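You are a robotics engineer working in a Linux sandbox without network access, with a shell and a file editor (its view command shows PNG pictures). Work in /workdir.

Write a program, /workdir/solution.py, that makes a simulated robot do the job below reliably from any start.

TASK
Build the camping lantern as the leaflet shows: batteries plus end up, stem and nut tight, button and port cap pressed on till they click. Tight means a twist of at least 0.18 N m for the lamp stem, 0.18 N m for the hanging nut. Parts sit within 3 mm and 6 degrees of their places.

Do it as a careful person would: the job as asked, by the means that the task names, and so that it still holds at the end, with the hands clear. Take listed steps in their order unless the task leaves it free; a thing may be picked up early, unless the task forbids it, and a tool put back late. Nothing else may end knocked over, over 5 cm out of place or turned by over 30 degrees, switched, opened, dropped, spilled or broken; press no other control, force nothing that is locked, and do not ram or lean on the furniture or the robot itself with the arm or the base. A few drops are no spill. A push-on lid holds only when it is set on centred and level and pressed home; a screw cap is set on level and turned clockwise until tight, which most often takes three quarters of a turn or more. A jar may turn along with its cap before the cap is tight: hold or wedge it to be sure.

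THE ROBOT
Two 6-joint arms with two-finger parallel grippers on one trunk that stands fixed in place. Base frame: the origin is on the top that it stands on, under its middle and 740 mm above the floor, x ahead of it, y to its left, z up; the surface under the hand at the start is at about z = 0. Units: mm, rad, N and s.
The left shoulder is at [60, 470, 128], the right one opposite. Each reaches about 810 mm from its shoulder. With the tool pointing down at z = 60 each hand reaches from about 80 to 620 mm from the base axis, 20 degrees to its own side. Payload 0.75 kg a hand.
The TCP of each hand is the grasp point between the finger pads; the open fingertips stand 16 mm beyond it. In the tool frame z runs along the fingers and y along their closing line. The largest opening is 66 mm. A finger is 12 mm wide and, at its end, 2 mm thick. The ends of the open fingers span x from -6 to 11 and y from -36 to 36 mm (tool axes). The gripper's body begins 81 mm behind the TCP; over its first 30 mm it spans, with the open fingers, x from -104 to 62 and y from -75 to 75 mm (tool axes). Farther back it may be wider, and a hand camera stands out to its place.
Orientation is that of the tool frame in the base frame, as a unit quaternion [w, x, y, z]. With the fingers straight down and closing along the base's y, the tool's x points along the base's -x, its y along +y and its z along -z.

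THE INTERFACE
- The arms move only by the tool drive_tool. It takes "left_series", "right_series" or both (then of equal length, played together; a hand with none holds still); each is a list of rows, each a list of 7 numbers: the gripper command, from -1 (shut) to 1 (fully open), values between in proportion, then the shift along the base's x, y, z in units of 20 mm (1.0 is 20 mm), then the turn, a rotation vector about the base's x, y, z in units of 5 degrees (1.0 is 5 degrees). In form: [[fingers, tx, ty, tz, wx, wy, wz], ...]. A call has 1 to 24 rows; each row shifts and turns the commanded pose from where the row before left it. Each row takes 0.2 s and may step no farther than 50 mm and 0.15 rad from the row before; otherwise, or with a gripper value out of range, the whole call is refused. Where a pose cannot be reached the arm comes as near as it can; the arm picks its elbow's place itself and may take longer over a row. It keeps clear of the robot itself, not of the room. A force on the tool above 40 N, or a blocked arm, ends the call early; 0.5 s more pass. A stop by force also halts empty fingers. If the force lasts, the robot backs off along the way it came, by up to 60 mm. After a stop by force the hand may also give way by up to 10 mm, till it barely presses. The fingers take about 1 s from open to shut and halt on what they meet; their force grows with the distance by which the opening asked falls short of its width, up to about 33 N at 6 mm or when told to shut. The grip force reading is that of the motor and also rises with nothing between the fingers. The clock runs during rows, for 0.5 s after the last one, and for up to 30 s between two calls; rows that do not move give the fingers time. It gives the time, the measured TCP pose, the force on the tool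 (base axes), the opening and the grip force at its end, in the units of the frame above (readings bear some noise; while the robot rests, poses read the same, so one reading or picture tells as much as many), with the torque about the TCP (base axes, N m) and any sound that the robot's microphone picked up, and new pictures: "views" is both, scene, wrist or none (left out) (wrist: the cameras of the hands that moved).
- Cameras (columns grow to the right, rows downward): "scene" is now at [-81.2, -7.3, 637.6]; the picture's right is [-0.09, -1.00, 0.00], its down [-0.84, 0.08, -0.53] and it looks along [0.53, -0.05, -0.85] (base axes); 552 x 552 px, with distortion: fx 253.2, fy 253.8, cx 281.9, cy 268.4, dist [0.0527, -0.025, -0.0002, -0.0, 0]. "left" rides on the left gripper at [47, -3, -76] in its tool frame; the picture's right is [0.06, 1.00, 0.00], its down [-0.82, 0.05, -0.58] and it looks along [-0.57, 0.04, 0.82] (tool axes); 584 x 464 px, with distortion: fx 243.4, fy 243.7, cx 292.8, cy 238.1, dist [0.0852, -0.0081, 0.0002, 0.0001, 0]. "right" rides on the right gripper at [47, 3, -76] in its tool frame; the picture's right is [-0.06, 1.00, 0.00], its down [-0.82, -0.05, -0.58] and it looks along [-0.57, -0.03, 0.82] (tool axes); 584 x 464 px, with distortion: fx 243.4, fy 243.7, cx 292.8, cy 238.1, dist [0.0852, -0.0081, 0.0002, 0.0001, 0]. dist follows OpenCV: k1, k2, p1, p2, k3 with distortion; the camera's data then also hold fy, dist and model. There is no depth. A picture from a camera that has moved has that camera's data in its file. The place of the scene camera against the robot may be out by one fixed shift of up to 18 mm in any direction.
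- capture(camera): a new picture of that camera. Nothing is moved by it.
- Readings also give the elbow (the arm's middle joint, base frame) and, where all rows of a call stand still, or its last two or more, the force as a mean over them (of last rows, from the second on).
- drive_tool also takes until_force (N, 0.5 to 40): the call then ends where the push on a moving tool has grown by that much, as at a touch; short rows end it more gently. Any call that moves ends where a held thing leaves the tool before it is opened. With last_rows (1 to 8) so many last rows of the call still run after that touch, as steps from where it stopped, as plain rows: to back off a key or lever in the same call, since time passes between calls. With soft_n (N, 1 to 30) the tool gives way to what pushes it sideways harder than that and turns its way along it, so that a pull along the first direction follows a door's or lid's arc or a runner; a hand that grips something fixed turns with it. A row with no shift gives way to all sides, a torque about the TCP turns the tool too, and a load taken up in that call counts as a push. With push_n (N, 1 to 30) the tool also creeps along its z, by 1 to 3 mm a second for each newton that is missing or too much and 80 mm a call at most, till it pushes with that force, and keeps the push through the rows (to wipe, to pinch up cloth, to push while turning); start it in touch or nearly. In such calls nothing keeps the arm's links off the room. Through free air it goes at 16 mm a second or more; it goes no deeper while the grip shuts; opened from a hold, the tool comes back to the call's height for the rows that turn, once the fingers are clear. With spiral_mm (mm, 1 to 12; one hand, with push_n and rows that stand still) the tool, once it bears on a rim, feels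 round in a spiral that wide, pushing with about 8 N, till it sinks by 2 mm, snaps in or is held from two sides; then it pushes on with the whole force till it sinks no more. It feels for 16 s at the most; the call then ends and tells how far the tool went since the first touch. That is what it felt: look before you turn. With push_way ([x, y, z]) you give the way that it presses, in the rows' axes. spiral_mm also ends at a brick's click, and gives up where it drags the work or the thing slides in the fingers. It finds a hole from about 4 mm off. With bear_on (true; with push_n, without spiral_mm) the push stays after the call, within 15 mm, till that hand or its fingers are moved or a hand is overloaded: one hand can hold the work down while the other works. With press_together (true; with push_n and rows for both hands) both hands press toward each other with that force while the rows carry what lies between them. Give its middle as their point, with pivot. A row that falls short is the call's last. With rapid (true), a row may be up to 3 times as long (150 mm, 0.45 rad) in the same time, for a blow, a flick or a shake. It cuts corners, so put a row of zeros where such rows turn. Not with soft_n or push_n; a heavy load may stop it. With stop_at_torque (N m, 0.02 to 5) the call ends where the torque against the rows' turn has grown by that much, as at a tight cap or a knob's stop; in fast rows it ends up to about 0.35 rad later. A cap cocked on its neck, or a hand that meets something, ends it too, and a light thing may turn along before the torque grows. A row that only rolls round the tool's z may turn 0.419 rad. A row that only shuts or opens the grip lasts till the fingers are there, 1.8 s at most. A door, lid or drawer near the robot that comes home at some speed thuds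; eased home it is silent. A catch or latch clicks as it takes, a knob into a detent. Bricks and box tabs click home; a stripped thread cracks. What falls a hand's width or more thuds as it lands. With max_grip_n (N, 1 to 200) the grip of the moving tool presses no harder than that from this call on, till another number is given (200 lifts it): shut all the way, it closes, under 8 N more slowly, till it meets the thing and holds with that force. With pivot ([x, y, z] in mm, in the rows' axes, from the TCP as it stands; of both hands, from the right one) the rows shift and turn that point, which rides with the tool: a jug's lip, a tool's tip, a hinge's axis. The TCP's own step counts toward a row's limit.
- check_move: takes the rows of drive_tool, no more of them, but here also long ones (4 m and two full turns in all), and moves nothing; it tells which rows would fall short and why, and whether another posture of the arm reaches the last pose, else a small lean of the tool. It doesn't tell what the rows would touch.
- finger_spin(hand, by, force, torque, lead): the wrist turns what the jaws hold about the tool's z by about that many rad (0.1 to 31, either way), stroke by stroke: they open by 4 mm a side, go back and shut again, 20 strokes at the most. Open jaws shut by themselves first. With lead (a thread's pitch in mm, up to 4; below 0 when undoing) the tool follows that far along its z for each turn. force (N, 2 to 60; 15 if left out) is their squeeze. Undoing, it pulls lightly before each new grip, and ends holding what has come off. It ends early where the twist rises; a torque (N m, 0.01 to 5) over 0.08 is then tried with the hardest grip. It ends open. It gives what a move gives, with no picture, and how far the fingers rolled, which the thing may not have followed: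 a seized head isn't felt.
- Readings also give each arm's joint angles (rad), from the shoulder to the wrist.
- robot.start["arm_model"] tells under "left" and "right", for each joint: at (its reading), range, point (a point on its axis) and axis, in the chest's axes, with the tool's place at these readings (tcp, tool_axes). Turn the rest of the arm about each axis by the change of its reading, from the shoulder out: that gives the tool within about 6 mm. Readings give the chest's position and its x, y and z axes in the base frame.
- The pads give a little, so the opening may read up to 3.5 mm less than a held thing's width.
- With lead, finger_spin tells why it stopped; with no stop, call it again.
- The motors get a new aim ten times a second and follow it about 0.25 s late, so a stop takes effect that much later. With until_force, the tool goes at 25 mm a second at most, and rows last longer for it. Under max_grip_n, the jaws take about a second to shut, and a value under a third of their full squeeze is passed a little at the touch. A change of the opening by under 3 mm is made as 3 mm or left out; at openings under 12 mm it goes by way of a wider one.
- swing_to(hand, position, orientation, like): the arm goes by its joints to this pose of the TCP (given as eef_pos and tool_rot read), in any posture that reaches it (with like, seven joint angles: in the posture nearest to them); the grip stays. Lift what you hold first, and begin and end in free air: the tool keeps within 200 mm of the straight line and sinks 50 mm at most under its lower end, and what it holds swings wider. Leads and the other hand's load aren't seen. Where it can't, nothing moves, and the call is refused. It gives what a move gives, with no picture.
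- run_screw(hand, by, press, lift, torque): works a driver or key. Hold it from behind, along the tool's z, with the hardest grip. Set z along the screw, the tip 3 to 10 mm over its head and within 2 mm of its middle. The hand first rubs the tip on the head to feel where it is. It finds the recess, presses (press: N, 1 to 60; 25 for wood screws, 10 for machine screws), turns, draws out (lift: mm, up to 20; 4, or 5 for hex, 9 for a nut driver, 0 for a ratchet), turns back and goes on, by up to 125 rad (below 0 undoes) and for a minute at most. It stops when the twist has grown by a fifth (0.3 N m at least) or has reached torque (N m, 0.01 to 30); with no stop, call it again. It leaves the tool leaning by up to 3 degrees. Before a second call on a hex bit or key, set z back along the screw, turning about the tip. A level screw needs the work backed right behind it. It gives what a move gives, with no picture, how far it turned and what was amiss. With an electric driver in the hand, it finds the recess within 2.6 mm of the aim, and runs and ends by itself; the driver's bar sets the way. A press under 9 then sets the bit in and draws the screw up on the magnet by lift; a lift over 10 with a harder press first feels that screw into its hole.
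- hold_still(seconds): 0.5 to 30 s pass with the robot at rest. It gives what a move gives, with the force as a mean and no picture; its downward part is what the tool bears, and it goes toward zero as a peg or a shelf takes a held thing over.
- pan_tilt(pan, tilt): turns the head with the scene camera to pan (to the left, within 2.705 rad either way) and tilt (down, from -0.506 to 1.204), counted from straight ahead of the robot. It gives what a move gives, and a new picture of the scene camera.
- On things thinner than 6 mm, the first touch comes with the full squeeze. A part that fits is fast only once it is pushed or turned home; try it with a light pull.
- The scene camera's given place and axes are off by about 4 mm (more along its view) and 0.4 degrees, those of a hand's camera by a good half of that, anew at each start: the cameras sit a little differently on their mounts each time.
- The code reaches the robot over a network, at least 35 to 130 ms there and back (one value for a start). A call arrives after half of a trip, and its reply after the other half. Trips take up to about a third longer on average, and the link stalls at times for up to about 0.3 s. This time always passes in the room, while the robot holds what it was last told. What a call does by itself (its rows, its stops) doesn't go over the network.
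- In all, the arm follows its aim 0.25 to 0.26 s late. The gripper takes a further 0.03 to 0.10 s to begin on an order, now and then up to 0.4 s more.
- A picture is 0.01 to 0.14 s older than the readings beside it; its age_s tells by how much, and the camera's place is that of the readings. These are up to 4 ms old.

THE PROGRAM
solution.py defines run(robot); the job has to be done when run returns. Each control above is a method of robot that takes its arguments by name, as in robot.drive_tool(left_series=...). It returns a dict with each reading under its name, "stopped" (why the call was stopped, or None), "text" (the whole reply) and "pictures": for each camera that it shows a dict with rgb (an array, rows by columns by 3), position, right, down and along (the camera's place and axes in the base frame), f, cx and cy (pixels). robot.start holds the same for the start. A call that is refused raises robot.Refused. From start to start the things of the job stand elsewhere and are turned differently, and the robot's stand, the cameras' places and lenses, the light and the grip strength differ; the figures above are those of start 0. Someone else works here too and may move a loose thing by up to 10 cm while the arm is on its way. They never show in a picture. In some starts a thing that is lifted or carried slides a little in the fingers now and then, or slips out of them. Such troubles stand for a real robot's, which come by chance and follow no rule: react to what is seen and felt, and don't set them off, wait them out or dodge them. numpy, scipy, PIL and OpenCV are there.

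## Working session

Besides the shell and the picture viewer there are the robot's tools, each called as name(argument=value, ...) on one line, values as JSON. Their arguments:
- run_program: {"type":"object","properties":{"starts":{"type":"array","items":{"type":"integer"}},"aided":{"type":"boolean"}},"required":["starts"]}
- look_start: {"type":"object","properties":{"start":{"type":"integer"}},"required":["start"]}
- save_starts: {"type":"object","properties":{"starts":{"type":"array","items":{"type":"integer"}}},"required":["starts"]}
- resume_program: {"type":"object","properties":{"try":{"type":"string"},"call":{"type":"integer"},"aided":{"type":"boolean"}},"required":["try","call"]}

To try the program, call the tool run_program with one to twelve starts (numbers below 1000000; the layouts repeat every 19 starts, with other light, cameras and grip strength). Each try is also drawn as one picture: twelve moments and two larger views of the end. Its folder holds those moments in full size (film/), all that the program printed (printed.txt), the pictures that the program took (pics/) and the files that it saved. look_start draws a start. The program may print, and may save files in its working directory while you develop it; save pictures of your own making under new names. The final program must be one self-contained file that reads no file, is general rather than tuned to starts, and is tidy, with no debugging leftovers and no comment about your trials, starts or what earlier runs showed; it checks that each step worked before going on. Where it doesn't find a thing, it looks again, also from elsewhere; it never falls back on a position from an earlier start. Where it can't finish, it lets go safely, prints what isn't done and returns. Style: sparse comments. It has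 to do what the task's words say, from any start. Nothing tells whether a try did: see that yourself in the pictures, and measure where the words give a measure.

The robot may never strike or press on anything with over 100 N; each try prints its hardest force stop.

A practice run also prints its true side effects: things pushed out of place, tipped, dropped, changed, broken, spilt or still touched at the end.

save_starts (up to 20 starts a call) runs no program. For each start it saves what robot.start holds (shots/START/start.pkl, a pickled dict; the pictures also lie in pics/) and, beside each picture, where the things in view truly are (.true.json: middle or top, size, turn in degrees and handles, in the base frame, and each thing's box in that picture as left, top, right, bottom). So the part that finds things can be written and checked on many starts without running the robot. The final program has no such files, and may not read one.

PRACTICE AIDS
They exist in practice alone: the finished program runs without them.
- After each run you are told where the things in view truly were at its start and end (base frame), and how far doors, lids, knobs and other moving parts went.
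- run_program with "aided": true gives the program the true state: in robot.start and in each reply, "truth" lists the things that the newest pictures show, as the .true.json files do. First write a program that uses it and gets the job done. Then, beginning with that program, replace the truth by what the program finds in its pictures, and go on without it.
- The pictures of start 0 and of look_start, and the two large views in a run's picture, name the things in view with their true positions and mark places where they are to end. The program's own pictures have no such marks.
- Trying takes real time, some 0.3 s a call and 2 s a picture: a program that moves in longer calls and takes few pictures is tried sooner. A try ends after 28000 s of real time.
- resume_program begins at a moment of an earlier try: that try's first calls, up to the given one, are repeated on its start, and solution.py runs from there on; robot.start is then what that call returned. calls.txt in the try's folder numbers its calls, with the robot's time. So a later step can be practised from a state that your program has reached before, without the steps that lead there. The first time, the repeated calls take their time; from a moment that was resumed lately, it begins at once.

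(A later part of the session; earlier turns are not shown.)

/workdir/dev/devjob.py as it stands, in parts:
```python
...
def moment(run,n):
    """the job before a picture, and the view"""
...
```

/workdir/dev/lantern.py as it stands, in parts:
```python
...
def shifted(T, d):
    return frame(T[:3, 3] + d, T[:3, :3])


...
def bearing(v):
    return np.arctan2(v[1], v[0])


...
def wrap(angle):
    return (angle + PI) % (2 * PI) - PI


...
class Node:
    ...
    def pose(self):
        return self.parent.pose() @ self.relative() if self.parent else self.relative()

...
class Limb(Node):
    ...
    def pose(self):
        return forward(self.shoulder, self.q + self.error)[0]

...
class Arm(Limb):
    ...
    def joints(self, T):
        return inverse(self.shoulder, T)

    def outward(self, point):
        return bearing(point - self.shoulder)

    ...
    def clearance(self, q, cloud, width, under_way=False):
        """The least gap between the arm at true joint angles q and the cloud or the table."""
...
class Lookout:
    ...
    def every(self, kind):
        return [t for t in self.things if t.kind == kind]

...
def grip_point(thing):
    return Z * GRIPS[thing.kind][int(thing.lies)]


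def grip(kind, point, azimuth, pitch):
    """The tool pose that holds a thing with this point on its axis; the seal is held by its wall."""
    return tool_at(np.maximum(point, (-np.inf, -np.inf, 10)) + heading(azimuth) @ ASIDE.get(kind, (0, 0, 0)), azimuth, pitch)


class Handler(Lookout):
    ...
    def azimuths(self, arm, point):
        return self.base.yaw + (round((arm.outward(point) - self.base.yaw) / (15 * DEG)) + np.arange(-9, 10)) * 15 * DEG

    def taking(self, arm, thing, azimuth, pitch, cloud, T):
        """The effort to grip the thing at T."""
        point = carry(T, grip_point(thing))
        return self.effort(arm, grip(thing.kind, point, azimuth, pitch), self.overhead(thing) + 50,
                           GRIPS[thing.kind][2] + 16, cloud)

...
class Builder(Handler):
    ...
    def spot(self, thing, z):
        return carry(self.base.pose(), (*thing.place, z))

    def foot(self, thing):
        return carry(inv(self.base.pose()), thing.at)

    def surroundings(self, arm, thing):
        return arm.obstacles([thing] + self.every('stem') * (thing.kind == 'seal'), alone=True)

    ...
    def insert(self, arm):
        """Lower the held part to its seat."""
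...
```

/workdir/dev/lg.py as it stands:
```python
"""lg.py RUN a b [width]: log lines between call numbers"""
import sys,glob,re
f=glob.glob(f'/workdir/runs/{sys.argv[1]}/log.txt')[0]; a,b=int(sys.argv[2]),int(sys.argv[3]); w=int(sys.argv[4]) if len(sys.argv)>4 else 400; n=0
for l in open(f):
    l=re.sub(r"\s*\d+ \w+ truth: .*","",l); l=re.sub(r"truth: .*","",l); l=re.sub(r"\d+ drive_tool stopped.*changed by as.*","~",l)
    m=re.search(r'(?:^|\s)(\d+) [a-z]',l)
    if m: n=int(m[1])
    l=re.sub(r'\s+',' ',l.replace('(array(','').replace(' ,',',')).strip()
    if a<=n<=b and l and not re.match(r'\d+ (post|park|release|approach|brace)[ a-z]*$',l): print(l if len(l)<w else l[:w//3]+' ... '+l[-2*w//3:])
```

run_program(starts=[21,25,26,29,30,33,34,46,104,105,106,107])

```text
start 21: the program ran to its end; ended at 3509 s after 1965 calls; force stops 0; side effects: none; picture: runs/039_start21/film.png
truly, at the start (base frame, mm): lantern base middle [276.0, -69.0, 50.0], turned -94.0 degrees; large battery middle [162.0, 103.0, 25.0], turned 166.0 degrees; guard rod middle [298.0, 291.0, 88.0], turned -94.0 degrees; large battery middle [349.0, 379.0, 25.0], turned -118.0 degrees; guard rod middle [340.0, 288.0, 88.0], turned -94.0 degrees; large battery middle [58.0, 258.0, 25.0], turned 100.0 degrees; guard rod middle [383.0, 285.0, 88.0], turned -94.0 degrees; large battery middle [160.0, 36.0, 25.0], turned -27.0 degrees; guard rod middle [426.0, 283.0, 88.0], turned -94.0 degrees; battery cover middle [360.0, 136.0, 23.0], turned -94.0 degrees; diffuser tube middle [181.0, 322.0, 37.0], turned -18.0 degrees; globe seal middle [109.0, -204.0, 4.0], turned 130.0 degrees; lantern globe middle [380.0, -292.0, 50.0], turned -81.0 degrees; reflector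 disc middle [223.0, -376.0, 12.0], turned -85.0 degrees; lantern hood middle [379.0, -485.0, 20.0], turned 121.0 degrees; lamp stem middle [482.0, 279.0, 76.0], turned -94.0 degrees
truly, at the end (base frame, mm): lantern base middle [232.0, -51.0, 50.0], turned -55.0 degrees; guard rod middle [239.0, -93.0, 100.0], turned -146.0 degrees; guard rod middle [195.0, -30.0, 100.0], turned 80.0 degrees; guard rod middle [257.0, 15.0, 100.0], turned -175.0 degrees; guard rod middle [298.0, -50.0, 100.0], turned -60.0 degrees; battery cover middle [248.0, -39.0, 65.0], turned -126.0 degrees; diffuser tube middle [248.0, -40.0, 125.0], turned -142.0 degrees; globe seal middle [248.0, -39.0, 74.0], turned -160.0 degrees; lantern globe middle [248.0, -39.0, 128.0], turned -72.0 degrees; lantern hood middle [248.0, -39.0, 192.0], turned -169.0 degrees; hanging nut middle [249.0, -39.0, 234.0], turned 141.0 degrees; dimmer button middle [169.0, -74.0, 51.0], turned 83.0 degrees; port cap middle [191.0, -105.0, 50.0], turned -60.0 degrees; rod holder middle [391.0, 286.0, 18.0], turned -94.0 degrees
64 move battery [191. 159.   0.]
87 move base [244. -42.  -0.]
491 brace l  TROUBLE no free way for the left arm
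703 pick r globe 22 20 TROUBLE the globe slipped in the fingers
842 install globe TROUBLE the globe does not go on
972 install globe TROUBLE the globe does not go on
1332 install rod TROUBLE the rod does not go home
1366 install rod TROUBLE the rod does not go home
1468 install rod TROUBLE the rod does not go on
1627 pick r reflector 128 40 TROUBLE the reflector slipped in the fingers
1814 brace l  TROUBLE no free way for the left arm
END 1965
MARK 1965

start 25: the program ran to its end; ended at 2218 s after 1240 calls; force stops 0; side effects: none; picture: runs/039_start25/film.png
truly, at the start (base frame, mm): lantern base middle [376.0, -88.0, 50.0], turned 114.0 degrees; large battery middle [130.0, 182.0, 25.0], turned -93.0 degrees; guard rod middle [302.0, 244.0, 88.0], turned -94.0 degrees; large battery middle [276.0, 90.0, 25.0], turned 28.0 degrees; guard rod middle [345.0, 241.0, 88.0], turned -94.0 degrees; large battery middle [202.0, 263.0, 25.0], turned -37.0 degrees; guard rod middle [388.0, 238.0, 88.0], turned -94.0 degrees; large battery middle [465.0, 373.0, 25.0], turned 157.0 degrees; guard rod middle [431.0, 234.0, 88.0], turned -94.0 degrees; battery cover middle [436.0, 96.0, 23.0], turned -116.0 degrees; diffuser tube middle [273.0, 166.0, 37.0], turned 127.0 degrees; globe seal middle [291.0, -285.0, 4.0], turned -79.0 degrees; lantern globe middle [503.0, -266.0, 50.0], turned -102.0 degrees; reflector disc middle [228.0, -409.0, 12.0], turned 86.0 degrees; lantern hood middle [552.0, -445.0, 20.0], turned 58.0 degrees; lamp stem middle [487.0, 230.0, 76.0], turned -94.0 degrees
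truly, at the end (base frame, mm): lantern base middle [269.0, -47.0, 50.0], turned 69.0 degrees; guard rod middle [296.0, -16.0, 100.0], turned -165.0 degrees; guard rod middle [200.0, -62.0, 100.0], turned 29.0 degrees; guard rod middle [227.0, 10.0, 100.0], turned -149.0 degrees; battery cover middle [250.0, -39.0, 65.0], turned -129.0 degrees; globe seal middle [250.0, -39.0, 74.0], turned -67.0 degrees; lantern globe middle [250.0, -40.0, 128.0], turned -57.0 degrees; reflector disc middle [250.0, -40.0, 183.0], turned 27.0 degrees; lantern hood middle [249.0, -40.0, 192.0], turned 117.0 degrees; hanging nut middle [250.0, -40.0, 234.0], turned -143.0 degrees; dimmer button middle [323.0, -87.0, 51.0], turned -124.0 degrees; port cap middle [336.0, -51.0, 50.0], turned 64.0 degrees; rod holder middle [396.0, 239.0, 18.0], turned -95.0 degrees
47 move base [248. -38.  -0.]
END 1240
MARK 1240

start 26: the program ran to its end; ended at 1816 s after 977 calls; force stops 0; side effects: none; picture: runs/039_start26/film.png
truly, at the start (base frame, mm): lantern base middle [341.0, -94.0, 50.0], turned 79.0 degrees; large battery middle [382.0, 63.0, 25.0], turned -63.0 degrees; guard rod middle [287.0, 349.0, 88.0], turned -102.0 degrees; large battery middle [244.0, 242.0, 25.0], turned 97.0 degrees; guard rod middle [329.0, 341.0, 88.0], turned -102.0 degrees; large battery middle [230.0, 35.0, 25.0], turned -9.0 degrees; guard rod middle [371.0, 332.0, 88.0], turned -102.0 degrees; large battery middle [425.0, 231.0, 25.0], turned -60.0 degrees; guard rod middle [413.0, 323.0, 88.0], turned -102.0 degrees; battery cover middle [91.0, 148.0, 23.0], turned 70.0 degrees; diffuser tube middle [331.0, 442.0, 37.0], turned -175.0 degrees; globe seal middle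 [188.0, -94.0, 4.0], turned 137.0 degrees; lantern globe middle [537.0, -239.0, 50.0], turned 172.0 degrees; reflector disc middle [227.0, -499.0, 12.0], turned -155.0 degrees; lantern hood middle [566.0, -395.0, 20.0], turned 108.0 degrees; lamp stem middle [468.0, 312.0, 76.0], turned -102.0 degrees
truly, at the end (base frame, mm): lantern base middle [209.0, -64.0, 50.0], turned 74.0 degrees; guard rod middle [287.0, 349.0, 88.0], turned -102.0 degrees; guard rod middle [352.0, 288.0, 22.0], turned 116.0 degrees; guard rod middle [139.0, -86.0, 100.0], turned -107.0 degrees; guard rod middle [164.0, -10.0, 100.0], turned -139.0 degrees; battery cover middle [189.0, -58.0, 65.0], turned 90.0 degrees; diffuser tube middle [191.0, -58.0, 125.0], turned 125.0 degrees; globe seal middle [189.0, -59.0, 74.0], turned -121.0 degrees; lantern globe middle [190.0, -57.0, 128.0], turned -166.0 degrees; reflector disc middle [227.0, -499.0, 12.0], turned -155.0 degrees; lantern hood middle [566.0, -395.0, 20.0], turned 108.0 degrees; lamp stem middle [190.0, -58.0, 156.0], turned -36.0 degrees; hanging nut middle [395.0, -215.0, 17.0], turned -42.0 degrees; dimmer button middle [266.0, -99.0, 51.0], turned 160.0 degrees; port cap middle [277.0, -63.0, 50.0], turned -176.0 degrees; rod holder middle [380.0, 330.0, 18.0], turned -102.0 degrees
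56 move seal [ 147. -260.   -0.]
83 move base [188. -59.  -0.]
197 pick l battery -44 0 TROUBLE the battery slipped in the fingers
911 lay_aside l 
911 install rod TROUBLE the rod was badly held
916 pick l rod 29 30 TROUBLE the rod is not where it was
922 pick l rod -155 0 TROUBLE the rod is not where it was
932 pick l rod 22 10 TROUBLE the rod is not where it was
939 pick l rod -159 0 TROUBLE the rod is not where it was
949 pick l rod -153 -10 TROUBLE the rod is not where it was
962 pick l rod 22 0 TROUBLE the rod is not where it was
968 pick l rod 24 10 TROUBLE the rod is not where it was
975 pick l rod 21 0 TROUBLE the rod is not where it was
Stopped because the rod is not where it was. Not done: rod, rod, reflector, hood, nut.
END 977
MARK 977

start 29: the program ran to its end; ended at 1538 s after 780 calls; force stops 0; side effects: none; picture: runs/039_start29/film.png
truly, at the start (base frame, mm): lantern base middle [307.0, -18.0, 50.0], turned -108.0 degrees; large battery middle [133.0, 95.0, 25.0], turned 69.0 degrees; guard rod middle [218.0, 299.0, 88.0], turned -94.0 degrees; large battery middle [206.0, 371.0, 25.0], turned -41.0 degrees; guard rod middle [260.0, 296.0, 88.0], turned -94.0 degrees; large battery middle [346.0, 420.0, 25.0], turned 15.0 degrees; guard rod middle [303.0, 293.0, 88.0], turned -94.0 degrees; large battery middle [229.0, -137.0, 25.0], turned 103.0 degrees; guard rod middle [346.0, 289.0, 88.0], turned -94.0 degrees; battery cover middle [355.0, 178.0, 23.0], turned -93.0 degrees; diffuser tube middle [112.0, 275.0, 37.0], turned 37.0 degrees; globe seal middle [78.0, -239.0, 4.0], turned 20.0 degrees; lantern globe middle [385.0, -198.0, 50.0], turned -91.0 degrees; reflector disc middle [265.0, -240.0, 12.0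], turned -83.0 degrees; lantern hood middle [491.0, -358.0, 20.0], turned -19.0 degrees; lamp stem middle [402.0, 285.0, 76.0], turned -94.0 degrees
truly, at the end (base frame, mm): lantern base middle [275.0, -26.0, 50.0], turned -115.0 degrees; guard rod middle [217.0, 299.0, 88.0], turned -94.0 degrees; guard rod middle [260.0, 296.0, 88.0], turned -94.0 degrees; guard rod middle [303.0, 293.0, 88.0], turned -94.0 degrees; guard rod middle [344.0, 22.0, 3.0], turned -162.0 degrees; battery cover middle [293.0, -35.0, 65.0], turned -121.0 degrees; diffuser tube middle [294.0, -35.0, 125.0], turned -55.0 degrees; globe seal middle [293.0, -36.0, 75.0], turned 94.0 degrees; lantern globe middle [294.0, -33.0, 129.0], turned -59.0 degrees; reflector disc middle [265.0, -240.0, 12.0], turned -83.0 degrees; lantern hood middle [491.0, -358.0, 20.0], turned -19.0 degrees; lamp stem middle [293.0, -35.0, 156.0], turned -25.0 degrees; hanging nut middle [258.0, -339.0, 17.0], turned -114.0 degrees; dimmer button middle [224.0, 18.0, 51.0], turned 14.0 degrees; port cap middle [208.0, -16.0, 50.0], turned -143.0 degrees; rod holder middle [312.0, 292.0, 18.0], turned -94.0 degrees
46 move base  TROUBLE the base slipped in the fingers
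733 move rod [370. 120.   0.]
733 install rod TROUBLE the rod was hard to get at
737 pick r rod 65 40 TROUBLE the rod is not where it was
744 move rod  TROUBLE no way to move the rod
750 move rod  TROUBLE no way to move the rod
756 move rod  TROUBLE no way to move the rod
761 move rod  TROUBLE no way to move the rod
766 move rod  TROUBLE no way to move the rod
772 move rod  TROUBLE no way to move the rod
778 move rod  TROUBLE no way to move the rod
Stopped because no way to move the rod. Not done: rod, rod, rod, rod, reflector, hood, nut.
END 780
MARK 780

start 30: the program ran to its end; ended at 2237 s after 1268 calls; force stops 0; side effects: none; picture: runs/039_start30/film.png
truly, at the start (base frame, mm): lantern base middle [276.0, 39.0, 50.0], turned -92.0 degrees; large battery middle [103.0, 78.0, 25.0], turned -3.0 degrees; guard rod middle [235.0, 314.0, 88.0], turned -87.0 degrees; large battery middle [360.0, 132.0, 25.0], turned 152.0 degrees; guard rod middle [278.0, 316.0, 88.0], turned -87.0 degrees; large battery middle [90.0, 211.0, 25.0], turned -104.0 degrees; guard rod middle [321.0, 319.0, 88.0], turned -87.0 degrees; large battery middle [171.0, 190.0, 25.0], turned 71.0 degrees; guard rod middle [363.0, 321.0, 88.0], turned -87.0 degrees; battery cover middle [360.0, 217.0, 23.0], turned -87.0 degrees; diffuser tube middle [312.0, 525.0, 37.0], turned 55.0 degrees; globe seal middle [357.0, -179.0, 4.0], turned 167.0 degrees; lantern globe middle [488.0, -241.0, 50.0], turned 155.0 degrees; reflector disc middle [218.0, -136.0, 12.0], turned -125.0 degrees; lantern hood middle [305.0, -424.0, 20.0], turned -29.0 degrees; lamp stem middle [419.0, 324.0, 76.0], turned -87.0 degrees
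truly, at the end (base frame, mm): lantern base middle [230.0, 36.0, 50.0], turned -91.0 degrees; guard rod middle [211.0, -2.0, 100.0], turned 178.0 degrees; guard rod middle [213.0, 75.0, 100.0], turned -138.0 degrees; battery cover middle [251.0, 35.0, 65.0], turned -104.0 degrees; globe seal middle [251.0, 35.0, 74.0], turned 175.0 degrees; lantern globe middle [251.0, 36.0, 128.0], turned -166.0 degrees; lantern hood middle [250.0, 36.0, 192.0], turned 32.0 degrees; hanging nut middle [250.0, 36.0, 234.0], turned 117.0 degrees; dimmer button middle [166.0, 56.0, 51.0], turned -33.0 degrees; port cap middle [165.0, 18.0, 50.0], turned -173.0 degrees; rod holder middle [329.0, 320.0, 18.0], turned -87.0 degrees
103 move base [241.  36.  -0.]
874 install rod TROUBLE the rod does not go home
END 1268
MARK 1268

start 33: the program ran to its end; ended at 2444 s after 1402 calls; force stops 0; side effects: none; picture: runs/039_start33/film.png
truly, at the start (base frame, mm): lantern base middle [286.0, 9.0, 50.0], turned -83.0 degrees; large battery middle [401.0, -91.0, 25.0], turned 145.0 degrees; guard rod middle [317.0, 355.0, 88.0], turned -82.0 degrees; large battery middle [336.0, -116.0, 25.0], turned -136.0 degrees; guard rod middle [359.0, 361.0, 88.0], turned -82.0 degrees; large battery middle [355.0, 266.0, 25.0], turned 78.0 degrees; guard rod middle [402.0, 368.0, 88.0], turned -82.0 degrees; large battery middle [154.0, 85.0, 25.0], turned 110.0 degrees; guard rod middle [444.0, 374.0, 88.0], turned -82.0 degrees; battery cover middle [376.0, 165.0, 23.0], turned -75.0 degrees; diffuser tube middle [137.0, 241.0, 37.0], turned -7.0 degrees; globe seal middle [237.0, 133.0, 4.0], turned -146.0 degrees; lantern globe middle [473.0, -180.0, 50.0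], turned -93.0 degrees; reflector disc middle [346.0, -219.0, 12.0], turned 75.0 degrees; lantern hood middle [581.0, -324.0, 20.0], turned -80.0 degrees; lamp stem middle [500.0, 382.0, 76.0], turned -82.0 degrees
truly, at the end (base frame, mm): lantern base middle [176.0, -28.0, 50.0], turned -114.0 degrees; guard rod middle [144.0, -55.0, 100.0], turned -64.0 degrees; guard rod middle [177.0, 12.0, 100.0], turned -150.0 degrees; guard rod middle [245.0, -17.0, 100.0], turned -35.0 degrees; battery cover middle [194.0, -36.0, 65.0], turned -106.0 degrees; diffuser tube middle [194.0, -36.0, 125.0], turned -22.0 degrees; globe seal middle [193.0, -36.0, 74.0], turned -163.0 degrees; lantern globe middle [194.0, -36.0, 128.0], turned -51.0 degrees; lantern hood middle [194.0, -36.0, 192.0], turned -41.0 degrees; hanging nut middle [194.0, -36.0, 234.0], turned 130.0 degrees; dimmer button middle [124.0, 15.0, 51.0], turned 149.0 degrees; port cap middle [109.0, -20.0, 50.0], turned 8.0 degrees; rod holder middle [410.0, 369.0, 18.0], turned -82.0 degrees
55 move base [189. -33.  -0.]
161 pick r battery 52 0 TROUBLE the battery is not where it was
180 install battery TROUBLE the battery slipped in the fingers
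227 move battery [309.   0.  13.]
227 install battery TROUBLE the battery was hard to get at
END 1402
MARK 1402

start 34: the program ran to its end; ended at 2104 s after 1117 calls; force stops 0; side effects: none; picture: runs/039_start34/film.png
truly, at the start (base frame, mm): lantern base middle [304.0, 111.0, 50.0], turned -177.0 degrees; large battery middle [101.0, 65.0, 25.0], turned 30.0 degrees; guard rod middle [189.0, 404.0, 88.0], turned -84.0 degrees; large battery middle [444.0, 117.0, 25.0], turned -18.0 degrees; guard rod middle [232.0, 409.0, 88.0], turned -83.0 degrees; large battery middle [166.0, 70.0, 25.0], turned 81.0 degrees; guard rod middle [275.0, 413.0, 88.0], turned -84.0 degrees; large battery middle [490.0, 435.0, 25.0], turned -151.0 degrees; guard rod middle [317.0, 417.0, 88.0], turned -84.0 degrees; battery cover middle [299.0, 285.0, 23.0], turned -44.0 degrees; diffuser tube middle [187.0, 147.0, 37.0], turned 115.0 degrees; globe seal middle [309.0, -125.0, 4.0], turned 66.0 degrees; lantern globe middle [444.0, -77.0, 50.0], turned 11.0 degrees; reflector disc middle [158.0, -221.0, 12.0], turned 62.0 degrees; lantern hood middle [540.0, -244.0, 20.0], turned -161.0 degrees; lamp stem middle [373.0, 423.0, 76.0], turned -84.0 degrees
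truly, at the end (base frame, mm): lantern base middle [267.0, -13.0, 50.0], turned 129.0 degrees; guard rod middle [257.0, 29.0, 100.0], turned -144.0 degrees; guard rod middle [308.0, -33.0, 100.0], turned -41.0 degrees; guard rod middle [243.0, -83.0, 100.0], turned 180.0 degrees; guard rod middle [197.0, -20.0, 100.0], turned 97.0 degrees; battery cover middle [251.0, -26.0, 65.0], turned -73.0 degrees; diffuser tube middle [252.0, -25.0, 125.0], turned 101.0 degrees; globe seal middle [251.0, -26.0, 75.0], turned -138.0 degrees; lantern globe middle [251.0, -25.0, 129.0], turned 37.0 degrees; reflector disc middle [158.0, -221.0, 12.0], turned 62.0 degrees; lantern hood middle [540.0, -244.0, 20.0], turned -161.0 degrees; lamp stem middle [251.0, -26.0, 156.0], turned -18.0 degrees; hanging nut middle [248.0, -349.0, 17.0], turned -11.0 degrees; dimmer button middle [329.0, 14.0, 51.0], turned -11.0 degrees; port cap middle [305.0, 43.0, 50.0], turned 128.0 degrees; rod holder middle [281.0, 414.0, 18.0], turned -84.0 degrees
66 move seal [ 329. -220.   -0.]
86 move base  TROUBLE the base slipped in the fingers
109 move base [241. -32.  -0.]
1083 move reflector  TROUBLE no way to move the reflector
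1084 move reflector  TROUBLE no way to move the reflector
1085 move reflector  TROUBLE no way to move the reflector
1088 move reflector  TROUBLE no way to move the reflector
1092 move reflector  TROUBLE no way to move the reflector
1097 move reflector  TROUBLE no way to move the reflector
1103 move reflector  TROUBLE no way to move the reflector
1109 move reflector  TROUBLE no way to move the reflector
1115 move reflector  TROUBLE no way to move the reflector
Stopped because no way to move the reflector. Not done: reflector, hood, nut.
END 1117
MARK 1117

start 46: the program ran to its end; ended at 2525 s after 1454 calls; force stops 0; side effects: none; picture: runs/039_start46/film.png
truly, at the start (base frame, mm): lantern base middle [218.0, -64.0, 50.0], turned 30.0 degrees; large battery middle [335.0, 142.0, 25.0], turned 40.0 degrees; guard rod middle [215.0, 266.0, 88.0], turned -89.0 degrees; large battery middle [421.0, -12.0, 25.0], turned 60.0 degrees; guard rod middle [258.0, 267.0, 88.0], turned -89.0 degrees; large battery middle [171.0, 132.0, 25.0], turned -79.0 degrees; guard rod middle [301.0, 268.0, 88.0], turned -89.0 degrees; large battery middle [494.0, 284.0, 25.0], turned 106.0 degrees; guard rod middle [344.0, 268.0, 88.0], turned -89.0 degrees; battery cover middle [274.0, 403.0, 23.0], turned 42.0 degrees; diffuser tube middle [397.0, 94.0, 37.0], turned -145.0 degrees; globe seal middle [195.0, -286.0, 4.0], turned -55.0 degrees; lantern globe middle [538.0, -253.0, 50.0], turned -83.0 degrees; reflector disc middle [321.0, -296.0, 12.0], turned 87.0 degrees; lantern hood middle [473.0, -426.0, 20.0], turned 5.0 degrees; lamp stem middle [400.0, 269.0, 76.0], turned -89.0 degrees
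truly, at the end (base frame, mm): lantern base middle [219.0, -65.0, 50.0], turned 30.0 degrees; guard rod middle [195.0, -100.0, 100.0], turned -104.0 degrees; guard rod middle [157.0, -32.0, 100.0], turned 122.0 degrees; guard rod middle [224.0, 5.0, 100.0], turned 178.0 degrees; battery cover middle [209.0, -48.0, 65.0], turned -18.0 degrees; diffuser tube middle [208.0, -48.0, 125.0], turned -176.0 degrees; globe seal middle [209.0, -48.0, 74.0], turned 61.0 degrees; lantern globe middle [209.0, -47.0, 128.0], turned -54.0 degrees; lantern hood middle [208.0, -48.0, 192.0], turned 76.0 degrees; hanging nut middle [209.0, -47.0, 234.0], turned 142.0 degrees; dimmer button middle [235.0, -130.0, 51.0], turned 91.0 degrees; rod holder middle [309.0, 268.0, 18.0], turned -89.0 degrees
83 move cap  TROUBLE no way to move the cap
86 pick l cap -0 50 TROUBLE the cap is not where it was
90 pick r cap 90 -30 TROUBLE the right arm fell short
130 move cap [ 367. -122.    0.]
130 install cap TROUBLE the cap was hard to get at
190 pick r battery 45 20 TROUBLE the battery is not where it was
963 lay_aside l 
963 install rod TROUBLE the rod was badly held
968 pick l rod -30 30 TROUBLE the rod is not where it was
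1292 move nut [ 128. -240.   16.]
1292 install nut TROUBLE the nut was hard to get at
END 1454
MARK 1454

start 104: the program ran to its end; ended at 2467 s after 1216 calls; force stops 0; side effects: none; picture: runs/039_start104/film.png
truly, at the start (base frame, mm): lantern base middle [295.0, 1.0, 50.0], turned -82.0 degrees; large battery middle [148.0, 82.0, 25.0], turned -116.0 degrees; guard rod middle [240.0, 296.0, 88.0], turned -108.0 degrees; large battery middle [445.0, 133.0, 25.0], turned 20.0 degrees; guard rod middle [281.0, 283.0, 88.0], turned -108.0 degrees; large battery middle [308.0, 124.0, 25.0], turned 137.0 degrees; guard rod middle [322.0, 269.0, 88.0], turned -108.0 degrees; large battery middle [397.0, 515.0, 25.0], turned -88.0 degrees; guard rod middle [363.0, 256.0, 88.0], turned -108.0 degrees; battery cover middle [47.0, 226.0, 23.0], turned -80.0 degrees; diffuser tube middle [176.0, 177.0, 37.0], turned -111.0 degrees; globe seal middle [221.0, -366.0, 4.0], turned -97.0 degrees; lantern globe middle [118.0, -166.0, 50.0], turned 135.0 degrees; reflector disc middle [256.0, -229.0, 12.0], turned -174.0 degrees; lantern hood middle [532.0, -238.0, 20.0], turned -143.0 degrees; lamp stem middle [416.0, 238.0, 76.0], turned -108.0 degrees
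truly, at the end (base frame, mm): lantern base middle [254.0, -30.0, 50.0], turned -98.0 degrees; guard rod middle [240.0, 296.0, 88.0], turned -108.0 degrees; guard rod middle [281.0, 283.0, 88.0], turned -108.0 degrees; guard rod middle [323.0, 270.0, 88.0], turned -108.0 degrees; guard rod middle [324.0, 249.0, 11.0], turned 121.0 degrees; battery cover middle [274.0, -33.0, 65.0], turned -36.0 degrees; diffuser tube middle [274.0, -34.0, 125.0], turned -112.0 degrees; globe seal middle [274.0, -34.0, 74.0], turned 111.0 degrees; lantern globe middle [274.0, -32.0, 128.0], turned 121.0 degrees; reflector disc middle [256.0, -229.0, 12.0], turned -174.0 degrees; lantern hood middle [532.0, -238.0, 20.0], turned -143.0 degrees; lamp stem middle [274.0, -33.0, 156.0], turned -25.0 degrees; hanging nut middle [452.0, -21.0, 17.0], turned 179.0 degrees; dimmer button middle [199.0, -16.0, 51.0], turned 58.0 degrees; port cap middle [187.0, -40.0, 50.0], turned -110.0 degrees; rod holder middle [331.0, 267.0, 18.0], turned -108.0 degrees
52 move base  TROUBLE the base slipped in the fingers
69 TEST DROP button
  72 drive_tool heard: thud
74 install button TROUBLE test drop
85 pick r button -162 -30 TROUBLE the button is not where it was
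92 pick r button 48 0 TROUBLE the button is not where it was
102 pick r button -12 0 TROUBLE the button is not where it was
112 pick r button 78 0 TROUBLE the button is not where it was
216 install button TROUBLE the button did not click
233 install button TROUBLE the button did not click
The button was pressed three times, but no click was heard.
330 TEST DROP battery
333 install battery TROUBLE test drop
912 TEST DROP rod
  915 drive_tool heard: thud
917 install rod TROUBLE test drop
958 hunt rod TROUBLE the rod is nowhere to be seen
995 hunt rod TROUBLE the rod is nowhere to be seen
1031 hunt rod TROUBLE the rod is nowhere to be seen
1067 hunt rod TROUBLE the rod is nowhere to be seen
1107 hunt rod TROUBLE the rod is nowhere to be seen
1143 hunt rod TROUBLE the rod is nowhere to be seen
1180 hunt rod TROUBLE the rod is nowhere to be seen
1215 hunt rod TROUBLE the rod is nowhere to be seen
Stopped because the rod is nowhere to be seen. Not done: rod, rod, rod, rod, reflector, hood, nut.
END 1216
MARK 1216

start 105: the program ran to its end; ended at 608 s after 265 calls; force stops 0; side effects: none; picture: runs/039_start105/film.png
truly, at the start (base frame, mm): lantern base middle [307.0, -18.0, 50.0], turned -108.0 degrees; large battery middle [133.0, 95.0, 25.0], turned 69.0 degrees; guard rod middle [218.0, 299.0, 88.0], turned -94.0 degrees; large battery middle [206.0, 371.0, 25.0], turned -41.0 degrees; guard rod middle [260.0, 296.0, 88.0], turned -94.0 degrees; large battery middle [346.0, 420.0, 25.0], turned 15.0 degrees; guard rod middle [303.0, 293.0, 88.0], turned -94.0 degrees; large battery middle [229.0, -137.0, 25.0], turned 103.0 degrees; guard rod middle [346.0, 289.0, 88.0], turned -94.0 degrees; battery cover middle [355.0, 178.0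, 23.0], turned -93.0 degrees; diffuser tube middle [112.0, 275.0, 37.0], turned 37.0 degrees; globe seal middle [78.0, -239.0, 4.0], turned 20.0 degrees; lantern globe middle [385.0, -198.0, 50.0], turned -91.0 degrees; reflector disc middle [265.0, -240.0, 12.0], turned -83.0 degrees; lantern hood middle [491.0, -358.0, 20.0], turned -19.0 degrees; lamp stem middle [402.0, 285.0, 76.0], turned -94.0 degrees
truly, at the end (base frame, mm): lantern base middle [236.0, -26.0, 50.0], turned -122.0 degrees; large battery middle [133.0, 95.0, 25.0], turned 69.0 degrees; guard rod middle [218.0, 299.0, 88.0], turned -94.0 degrees; large battery middle [195.0, 417.0, 13.0], turned 53.0 degrees; guard rod middle [260.0, 296.0, 88.0], turned -94.0 degrees; large battery middle [346.0, 420.0, 25.0], turned 15.0 degrees; guard rod middle [303.0, 293.0, 88.0], turned -94.0 degrees; large battery middle [229.0, -137.0, 25.0], turned 103.0 degrees; guard rod middle [346.0, 289.0, 88.0], turned -94.0 degrees; battery cover middle [355.0, 178.0, 23.0], turned -93.0 degrees; diffuser tube middle [112.0, 275.0, 37.0], turned 37.0 degrees; globe seal middle [78.0, -239.0, 4.0], turned 20.0 degrees; lantern globe middle [385.0, -198.0, 50.0], turned -91.0 degrees; reflector disc middle [265.0, -240.0, 12.0], turned -83.0 degrees; lantern hood middle [491.0, -358.0, 20.0], turned -19.0 degrees; lamp stem middle [402.0, 285.0, 76.0], turned -94.0 degrees
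53 move base [250. -36.  -0.]
120 TEST DROP cap
  123 drive_tool heard: thud
125 install cap TROUBLE test drop
147 lay_aside r TROUBLE no room for the cap
203 TEST DROP battery
206 install battery TROUBLE test drop
217 pick l battery 323 -30 TROUBLE the left arm fell short
222 pick l battery 323 -30 TROUBLE the left arm fell short
229 pick l battery 324 -30 TROUBLE the left arm fell short
236 pick l battery 324 -30 TROUBLE the left arm fell short
243 pick l battery 324 -30 TROUBLE the left arm fell short
250 pick l battery 324 -30 TROUBLE the left arm fell short
257 pick l battery 323 -30 TROUBLE the left arm fell short
264 pick l battery 324 -30 TROUBLE the left arm fell short
Stopped because the left arm fell short. Not done: battery, battery, battery, battery, cover, stem, seal, diffuser, globe, rod, rod, rod, rod, reflector, hood, nut.
END 265
MARK 265

start 106: the program ran to its end; ended at 2705 s after 1479 calls; force stops 0; side effects: none; picture: runs/039_start106/film.png
truly, at the start (base frame, mm): lantern base middle [276.0, 39.0, 50.0], turned -92.0 degrees; large battery middle [103.0, 78.0, 25.0], turned -3.0 degrees; guard rod middle [235.0, 314.0, 88.0], turned -87.0 degrees; large battery middle [360.0, 132.0, 25.0], turned 152.0 degrees; guard rod middle [278.0, 316.0, 88.0], turned -87.0 degrees; large battery middle [90.0, 211.0, 25.0], turned -104.0 degrees; guard rod middle [321.0, 319.0, 88.0], turned -87.0 degrees; large battery middle [171.0, 190.0, 25.0], turned 71.0 degrees; guard rod middle [363.0, 321.0, 88.0], turned -87.0 degrees; battery cover middle [360.0, 217.0, 23.0], turned -87.0 degrees; diffuser tube middle [312.0, 525.0, 37.0], turned 55.0 degrees; globe seal middle [357.0, -179.0, 4.0], turned 167.0 degrees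; lantern globe middle [488.0, -241.0, 50.0], turned 155.0 degrees; reflector disc middle [218.0, -136.0, 12.0], turned -125.0 degrees; lantern hood middle [305.0, -424.0, 20.0], turned -29.0 degrees; lamp stem middle [419.0, 324.0, 76.0], turned -87.0 degrees
truly, at the end (base frame, mm): lantern base middle [276.0, 40.0, 50.0], turned -91.0 degrees; guard rod middle [257.0, 2.0, 100.0], turned -180.0 degrees; guard rod middle [259.0, 79.0, 100.0], turned -126.0 degrees; battery cover middle [296.0, 41.0, 65.0], turned -105.0 degrees; diffuser tube middle [295.0, 40.0, 125.0], turned -18.0 degrees; globe seal middle [296.0, 41.0, 74.0], turned 88.0 degrees; lantern globe middle [297.0, 40.0, 128.0], turned -45.0 degrees; lantern hood middle [296.0, 41.0, 192.0], turned 57.0 degrees; hanging nut middle [296.0, 40.0, 234.0], turned -69.0 degrees; dimmer button middle [212.0, 59.0, 51.0], turned -56.0 degrees; port cap middle [211.0, 21.0, 50.0], turned 178.0 degrees; rod holder middle [327.0, 320.0, 18.0], turned -87.0 degrees
32 pick l button -16 10 TROUBLE the button is not where it was
154 TEST DROP battery
157 install battery TROUBLE test drop
198 move battery [190. 180.  13.]
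198 install battery TROUBLE the battery was hard to get at
672 TEST DROP globe
  675 drive_tool heard: thud
677 install globe TROUBLE test drop
703 install globe TROUBLE the left arm fell short
758 park r TROUBLE the right arm fell short
924 install rod TROUBLE the rod does not go on
1100 post r    TROUBLE no free way for the right arm
1294 TEST DROP nut
  1297 drive_tool heard: thud
1299 install nut TROUBLE test drop
END 1479
MARK 1479

start 107: the program ran to its end; ended at 258 s after 99 calls; force stops 0; side effects: none; picture: runs/039_start107/film.png
truly, at the start (base frame, mm): lantern base middle [304.0, 72.0, 50.0], turned -94.0 degrees; large battery middle [300.0, 296.0, 25.0], turned 168.0 degrees; guard rod middle [262.0, 421.0, 88.0], turned -94.0 degrees; large battery middle [362.0, 504.0, 25.0], turned 140.0 degrees; guard rod middle [305.0, 418.0, 88.0], turned -94.0 degrees; large battery middle [213.0, 551.0, 25.0], turned 15.0 degrees; guard rod middle [348.0, 415.0, 88.0], turned -94.0 degrees; large battery middle [142.0, 216.0, 25.0], turned -42.0 degrees; guard rod middle [391.0, 412.0, 88.0], turned -94.0 degrees; battery cover middle [417.0, 246.0, 23.0], turned -95.0 degrees; diffuser tube middle [425.0, 339.0, 37.0], turned 37.0 degrees; globe seal middle [104.0, -50.0, 4.0], turned 115.0 degrees; lantern globe middle [435.0, -148.0, 50.0], turned -84.0 degrees; reflector disc middle [300.0, -85.0, 12.0], turned -177.0 degrees; lantern hood middle [360.0, -291.0, 20.0], turned 105.0 degrees; lamp stem middle [447.0, 409.0, 76.0], turned -94.0 degrees
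truly, at the end (base frame, mm): lantern base middle [222.0, 44.0, 50.0], turned -104.0 degrees; large battery middle [300.0, 296.0, 25.0], turned 168.0 degrees; guard rod middle [262.0, 421.0, 88.0], turned -94.0 degrees; large battery middle [362.0, 504.0, 25.0], turned 140.0 degrees; guard rod middle [305.0, 418.0, 88.0], turned -94.0 degrees; large battery middle [213.0, 551.0, 25.0], turned 15.0 degrees; guard rod middle [348.0, 415.0, 88.0], turned -94.0 degrees; large battery middle [142.0, 216.0, 25.0], turned -42.0 degrees; guard rod middle [391.0, 412.0, 88.0], turned -94.0 degrees; battery cover middle [417.0, 246.0, 23.0], turned -95.0 degrees; diffuser tube middle [425.0, 339.0, 37.0], turned 37.0 degrees; globe seal middle [104.0, -50.0, 4.0], turned 115.0 degrees; lantern globe middle [435.0, -148.0, 50.0], turned -84.0 degrees; reflector disc middle [300.0, -85.0, 12.0], turned -177.0 degrees; lantern hood middle [360.0, -291.0, 20.0], turned 105.0 degrees; lamp stem middle [447.0, 409.0, 76.0], turned -94.0 degrees
47 move base [241.  37.  -0.]
60 TEST DROP button
  63 drive_tool heard: thud
65 install button TROUBLE test drop
73 move button  TROUBLE no way to move the button
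75 move button  TROUBLE no way to move the button
78 move button  TROUBLE no way to move the button
82 move button  TROUBLE no way to move the button
86 move button  TROUBLE no way to move the button
90 move button  TROUBLE no way to move the button
94 move button  TROUBLE no way to move the button
98 move button  TROUBLE no way to move the button
Stopped because no way to move the button. Not done: button, cap, battery, battery, battery, battery, cover, stem, seal, diffuser, globe, rod, rod, rod, rod, reflector, hood, nut.
END 99
MARK 99
```

```bash
cd /workdir/dev; python lg.py 039_start26 885 922 260; echo; python lg.py 039_start29 700 740 200; echo; python lg.py 039_start34 1040 1084 200
```

```text
885 look l rod:0.85,0 rack:0.65,1
888 look l rod:0.91,0 rack:0.65,0
893 look l rod:0.69,1 rack:0.67,0 [420.8, -21.2, 67.5]), 0.4, 0.6875915, 4.6)
893 pick l rod -16 30 w4.6
893 lay_aside l
896 look l rod:0.58,3 [370.2, 7.2, 58.5]), 0.9, 0.5752022, 4.6)
~
911 lay_aside l
911 install rod TROUBLE the rod was badly held
911 install rod
911 survey
913 look s leaf:0.89,0 base:0.82,0 hood:0.74,0 !rod !seal
913 survey
913 pick l rod 29 30
916 look l !rod:0.25,11
916 pick l rod 29 30 TROUBLE the rod is not where it was
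916 install rod TROUBLE the rod is not where it was
916 install rod
916 survey
919 look s leaf:0.89,0 base:0.82,0 hood:0.73,0 !rod !seal
919 survey
919 move rod
919 pick l rod -155 0
922 look l !rod:0.25,2
922 pick l rod -155 0 TROUBLE the rod is not where it was
922 move rod TROUBLE the rod is not where it was
922 install rod TROUBLE the rod is not where it was
922 install rod
922 survey

700 look s leaf:0.75,0 base:0.74,1 hood:0.76,0 !cove !seal !cap
700 survey
700 move rod
700 pick l rod -25 0
702 look l rod:0.82,0 leaf:0.96,0 rack:0.69,1
704 look l rod:0.83,0 leaf:0.96,0 base:0.84,2
707 look l rod:0.79,0 !base:0.41,0
714 look l rod:0.82,2 base:0.79,1 [-316., -97.1, 65. ]), 2.3, 0.81631196, 4.6)
714 pick l rod -25 0 w4.6
716 look l rod:0.93,4 leaf:0.72,0 base:0.80,0 [-175.6, 13.8, 61.6]), 2.5, 0.93243456, 4.6)
~
730 survey
733 look s leaf:0.79,0 base:0.74,0 hood:0.76,0 !cove !rod !seal !cap
733 survey
733 move rod [370. 120. 0.]
733 install rod TROUBLE the rod was hard to get at
733 install rod
733 survey
734 look s leaf:0.80,0 base:0.72,0 hood:0.75,0 !cove !rod !seal !cap
734 survey
734 pick r rod 65 40
737 look r !rod:0.37,6 leaf:0.70,3 !rack !rod
737 pick r rod 65 40 TROUBLE the rod is not where it was
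737 install rod TROUBLE the rod is not where it was
737 install rod
737 survey
740 look s leaf:0.80,0 base:0.70,0 hood:0.76,0 !cove !seal !cap
740 survey
740 hunt rod

1041 look l rod:0.78,2 rack:0.71,1 [ 381., -217.1, 66.2]), 2.0, 0.77838767, 4.6)
1041 pick l rod -36 0 w4.6
1046 look l base:0.76,1 leaf:0.83,5 cove:0.50,0 !seal [ 31.1, -35.5, 93. ]), 2.1, 0.89739734, 4.6)
1047 look r base:0.67,1 !rod [ 31.2, -35.6, 93.5]), 2.1, 0.73053765, 4.6)
(-3.5 1.4 81.7 F8)(0.7 0.4 65.5 F-3)(-0.4 0.6 54.2 F6)(0.0 -0.6 51.2 F6) 1052 look l base:0.77,1 leaf:0.90,1 cove:0.53,0 !seal [ 38.3, -38.6, 50.8]), 0.7, 0.8721428, 4.6)
1053 look r base:0.68,1 !rod [ 38.4, -38.7, 51. ]), 0.7, 0.81872874, 4.6)
(1.5 -1.3 48.7 F7)(-1.1 -0.3 46.4 F8)(-0.3 -0.9 43.8 F6)(-0.2 -0.8 ... 0.3 0.8 28.1 F5)(-0.6 -0.1 22.3 F-1) 1064 look l base:0.76,0 leaf:0.95,0 cove:0.58,0 !seal [ 37.2, -37.8, 23. ]), 0.1, 0.7978837, 4.6)
1065 look r base:0.69,2 !rod [ 37.2, -37.7, 22.9]), 0.1, None, 4.6)
(-0.3 0.3 21.4 F4)(-0.3 0.2 21.4 F1)(-0.3 0.2 21.2 F3)(0.4 -0.1 19.5 F7)
1073 look l base:0.78,1 cove:0.53,0 !seal
1074 look r base:0.68,0 !rod
1076 look l base:0.79,1 leaf:0.90,0 cove:0.55,0 !seal
1077 look r base:0.69,1 !rod
rod True [ 0.1 0.2 19.9] 0.4
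1078 install rod [ 0.1 0.2 19.9] tilt 0.4
1078 install reflector
1078 survey
1083 look s leaf:0.92,0 base:0.84,0 hood:0.72,0 !seal
1083 survey
1083 move reflector
1083 move reflector TROUBLE no way to move the reflector
1083 install reflector TROUBLE no way to move the reflector
1083 install reflector
1083 survey
1084 look s leaf:0.92,0 base:0.81,0 hood:0.75,0 !seal
1084 survey
1084 move reflector
1084 move reflector TROUBLE no way to move the reflector
1084 install reflector TROUBLE no way to move the reflector
1084 install reflector
1084 survey
```

View /workdir/runs/039_start25/film.png

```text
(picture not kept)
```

```bash
cd /workdir/dev; cat > /tmp/r.py <<'E'
import sys,os; sys.path.insert(0,'/workdir/dev')
from devjob import *
def table(j,t,arm,pitches=(-20,0,10,20,30,40,50,60)):
    top,_,low,_=SEATS[t.kind]; seat=j.spot(t,low)+grip_point(t); cloud=j.surroundings(arm,t)
    print(t.kind,arm.name,'dist',norm((seat-arm.shoulder)[:2]).round(),'dir',round(wrap(bearing(seat-j.base.at)-arm.outward(j.base.at))/DEG))
    for p in pitches:
        row=[]
        for a in j.azimuths(arm,seat):
            T=grip(t.kind,seat,a,p*DEG); path=[arm.joints(shifted(T,Z*h)) for h in np.linspace(0,top-low+20,4)]
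            row.append(' .' if path[0] is None else ' -' if any(q is None for q in path) else '%2.0f'%min(arm.clearance(q,cloud,min(66,GRIPS[t.kind][2]+12)) for q in path))
        tk=min(j.taking(arm,t,a,p*DEG,cloud,t.pose()) for a in j.azimuths(arm,t.at))
        print('%3d'%p,*row,'| take %.1f'%tk)
for run,n in (('039_start26',880),('039_start29',700),('039_start46',930)):
    j,_=moment(run,n); t=[t for t in j.every('rod') if not t.fitted][0]; print(run,j.every('rod').index(t),j.base.at); table(j,t,j.arms[0])
j,_=moment('039_start34',1083); table(j,j.one('reflector'),j.arms[1],(0,10,20,30)); print([(t.kind,j.foot(t).round(1)) for t in j.things if t.fitted and t.kind in('rod','globe','stem')])
E
python /tmp/r.py
```

```text
039_start26 2 [197.3  -57.88  -0.  ]
rod left dist 598.0 dir 15
-20  -  .  .  .  .  .  .  .  .  .  .  .  .  .  .  .  .  .  - | take 1.6
  0  .  .  .  .  .  .  .  .  .  .  .  .  .  .  .  .  .  .  . | take 1.6
 10  .  .  .  .  .  .  .  .  .  .  .  .  .  .  .  .  .  .  . | take 1.6
 20  .  .  .  .  .  .  .  -  -  -  -  -  -  .  .  .  .  .  . | take 1.9
 30  .  .  .  .  .  -  -  0  0  0  3  0  -  -  .  .  .  .  . | take 2.4
 40  .  .  .  .  .  -  0  0  0  0  0  0  0  -  .  .  .  .  . | take 2.6
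 50  .  .  .  .  .  0  0  0  0  0  0  0  0  0  -  .  .  .  . | take 2.7
 60  .  .  .  .  -  0  0  0  0  .  0  0  0  0  -  .  .  .  . | take 2.7
039_start29 0 [289.73 -35.98  -0.  ]
rod left dist 610.0 dir -5
-20  .  .  .  .  .  .  .  .  .  .  .  .  .  .  .  .  .  .  . | take 1.7
  0  .  .  .  .  .  .  .  .  .  .  .  .  .  .  .  .  .  .  . | take 1.7
 10  .  .  .  .  .  .  .  .  .  .  .  .  .  .  .  .  .  .  . | take 1.8
 20  .  .  .  .  .  .  .  .  -  -  -  -  .  .  .  .  .  .  . | take 2.1
 30  .  .  .  .  .  .  -  -  0  2  0  0  -  .  .  .  .  .  . | take 2.6
 40  .  .  .  .  .  -  0  0  0  0  0  0  0  -  .  .  .  .  . | take 2.6
 50  .  .  .  .  .  -  0  0  0  0  0  0  0  0  .  .  .  .  . | take 2.6
 60  .  .  .  .  .  0  0  0  0  .  0  0  0  0  -  .  .  .  . | take 2.6
039_start46 2 [212.08 -46.02  -0.  ]
rod left dist 585.0 dir -31
-20  -  .  .  .  .  .  .  .  .  .  .  .  .  .  .  .  .  -  - | take 1.7
  0  .  .  .  .  .  .  .  .  .  .  .  .  .  .  .  .  .  .  . | take 1.8
 10  .  .  .  .  .  .  .  .  .  .  .  .  .  .  .  .  .  .  . | take 1.9
 20  .  .  .  .  .  -  -  -  -  0  -  -  -  .  .  .  .  .  . | take 2.2
 30  .  .  .  .  .  -  0  3  0  0  0  0  0  -  .  .  .  .  . | take 2.4
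 40  .  .  .  .  -  0  0  0  0  0  0  0  0  0  .  .  .  .  . | take 2.4
 50  .  .  .  .  -  0  0  0  0  0  0  0  0  0  -  .  .  .  . | take 2.5
 60  .  .  .  .  -  0  0  0  0  .  0  0  0  0  -  .  .  .  . | take 2.5
reflector right dist 480.0 dir -67
  0  1  1  1  1  1  1  1  1  1  1  1  1  1  1  1  1  1  1  1 | take 1.4
 10  -  -  1  1  1  1  1  1  1  1  1  1  1  1  1  1  1  -  - | take 1.5
 20  -  -  -  1  1  1  1  1  1  1  1  1  1  1  1  1  -  -  - | take 1.8
 30  .  -  -  1  1  1  1  2  1  1  1  2  1  1  1  1  -  .  . | take 2.2
[('stem', array([ 0.1, -0.1, 87.5])), ('rod', array([38.8, 38.4, 18.7])), ('rod', array([-38.8,  38.6,  18.5])), ('rod', array([-37.9, -39.1,  20. ])), ('rod', array([ 38.4, -38.1,  19.9])), ('globe', array([-0. , -0. , 83.2]))]
```

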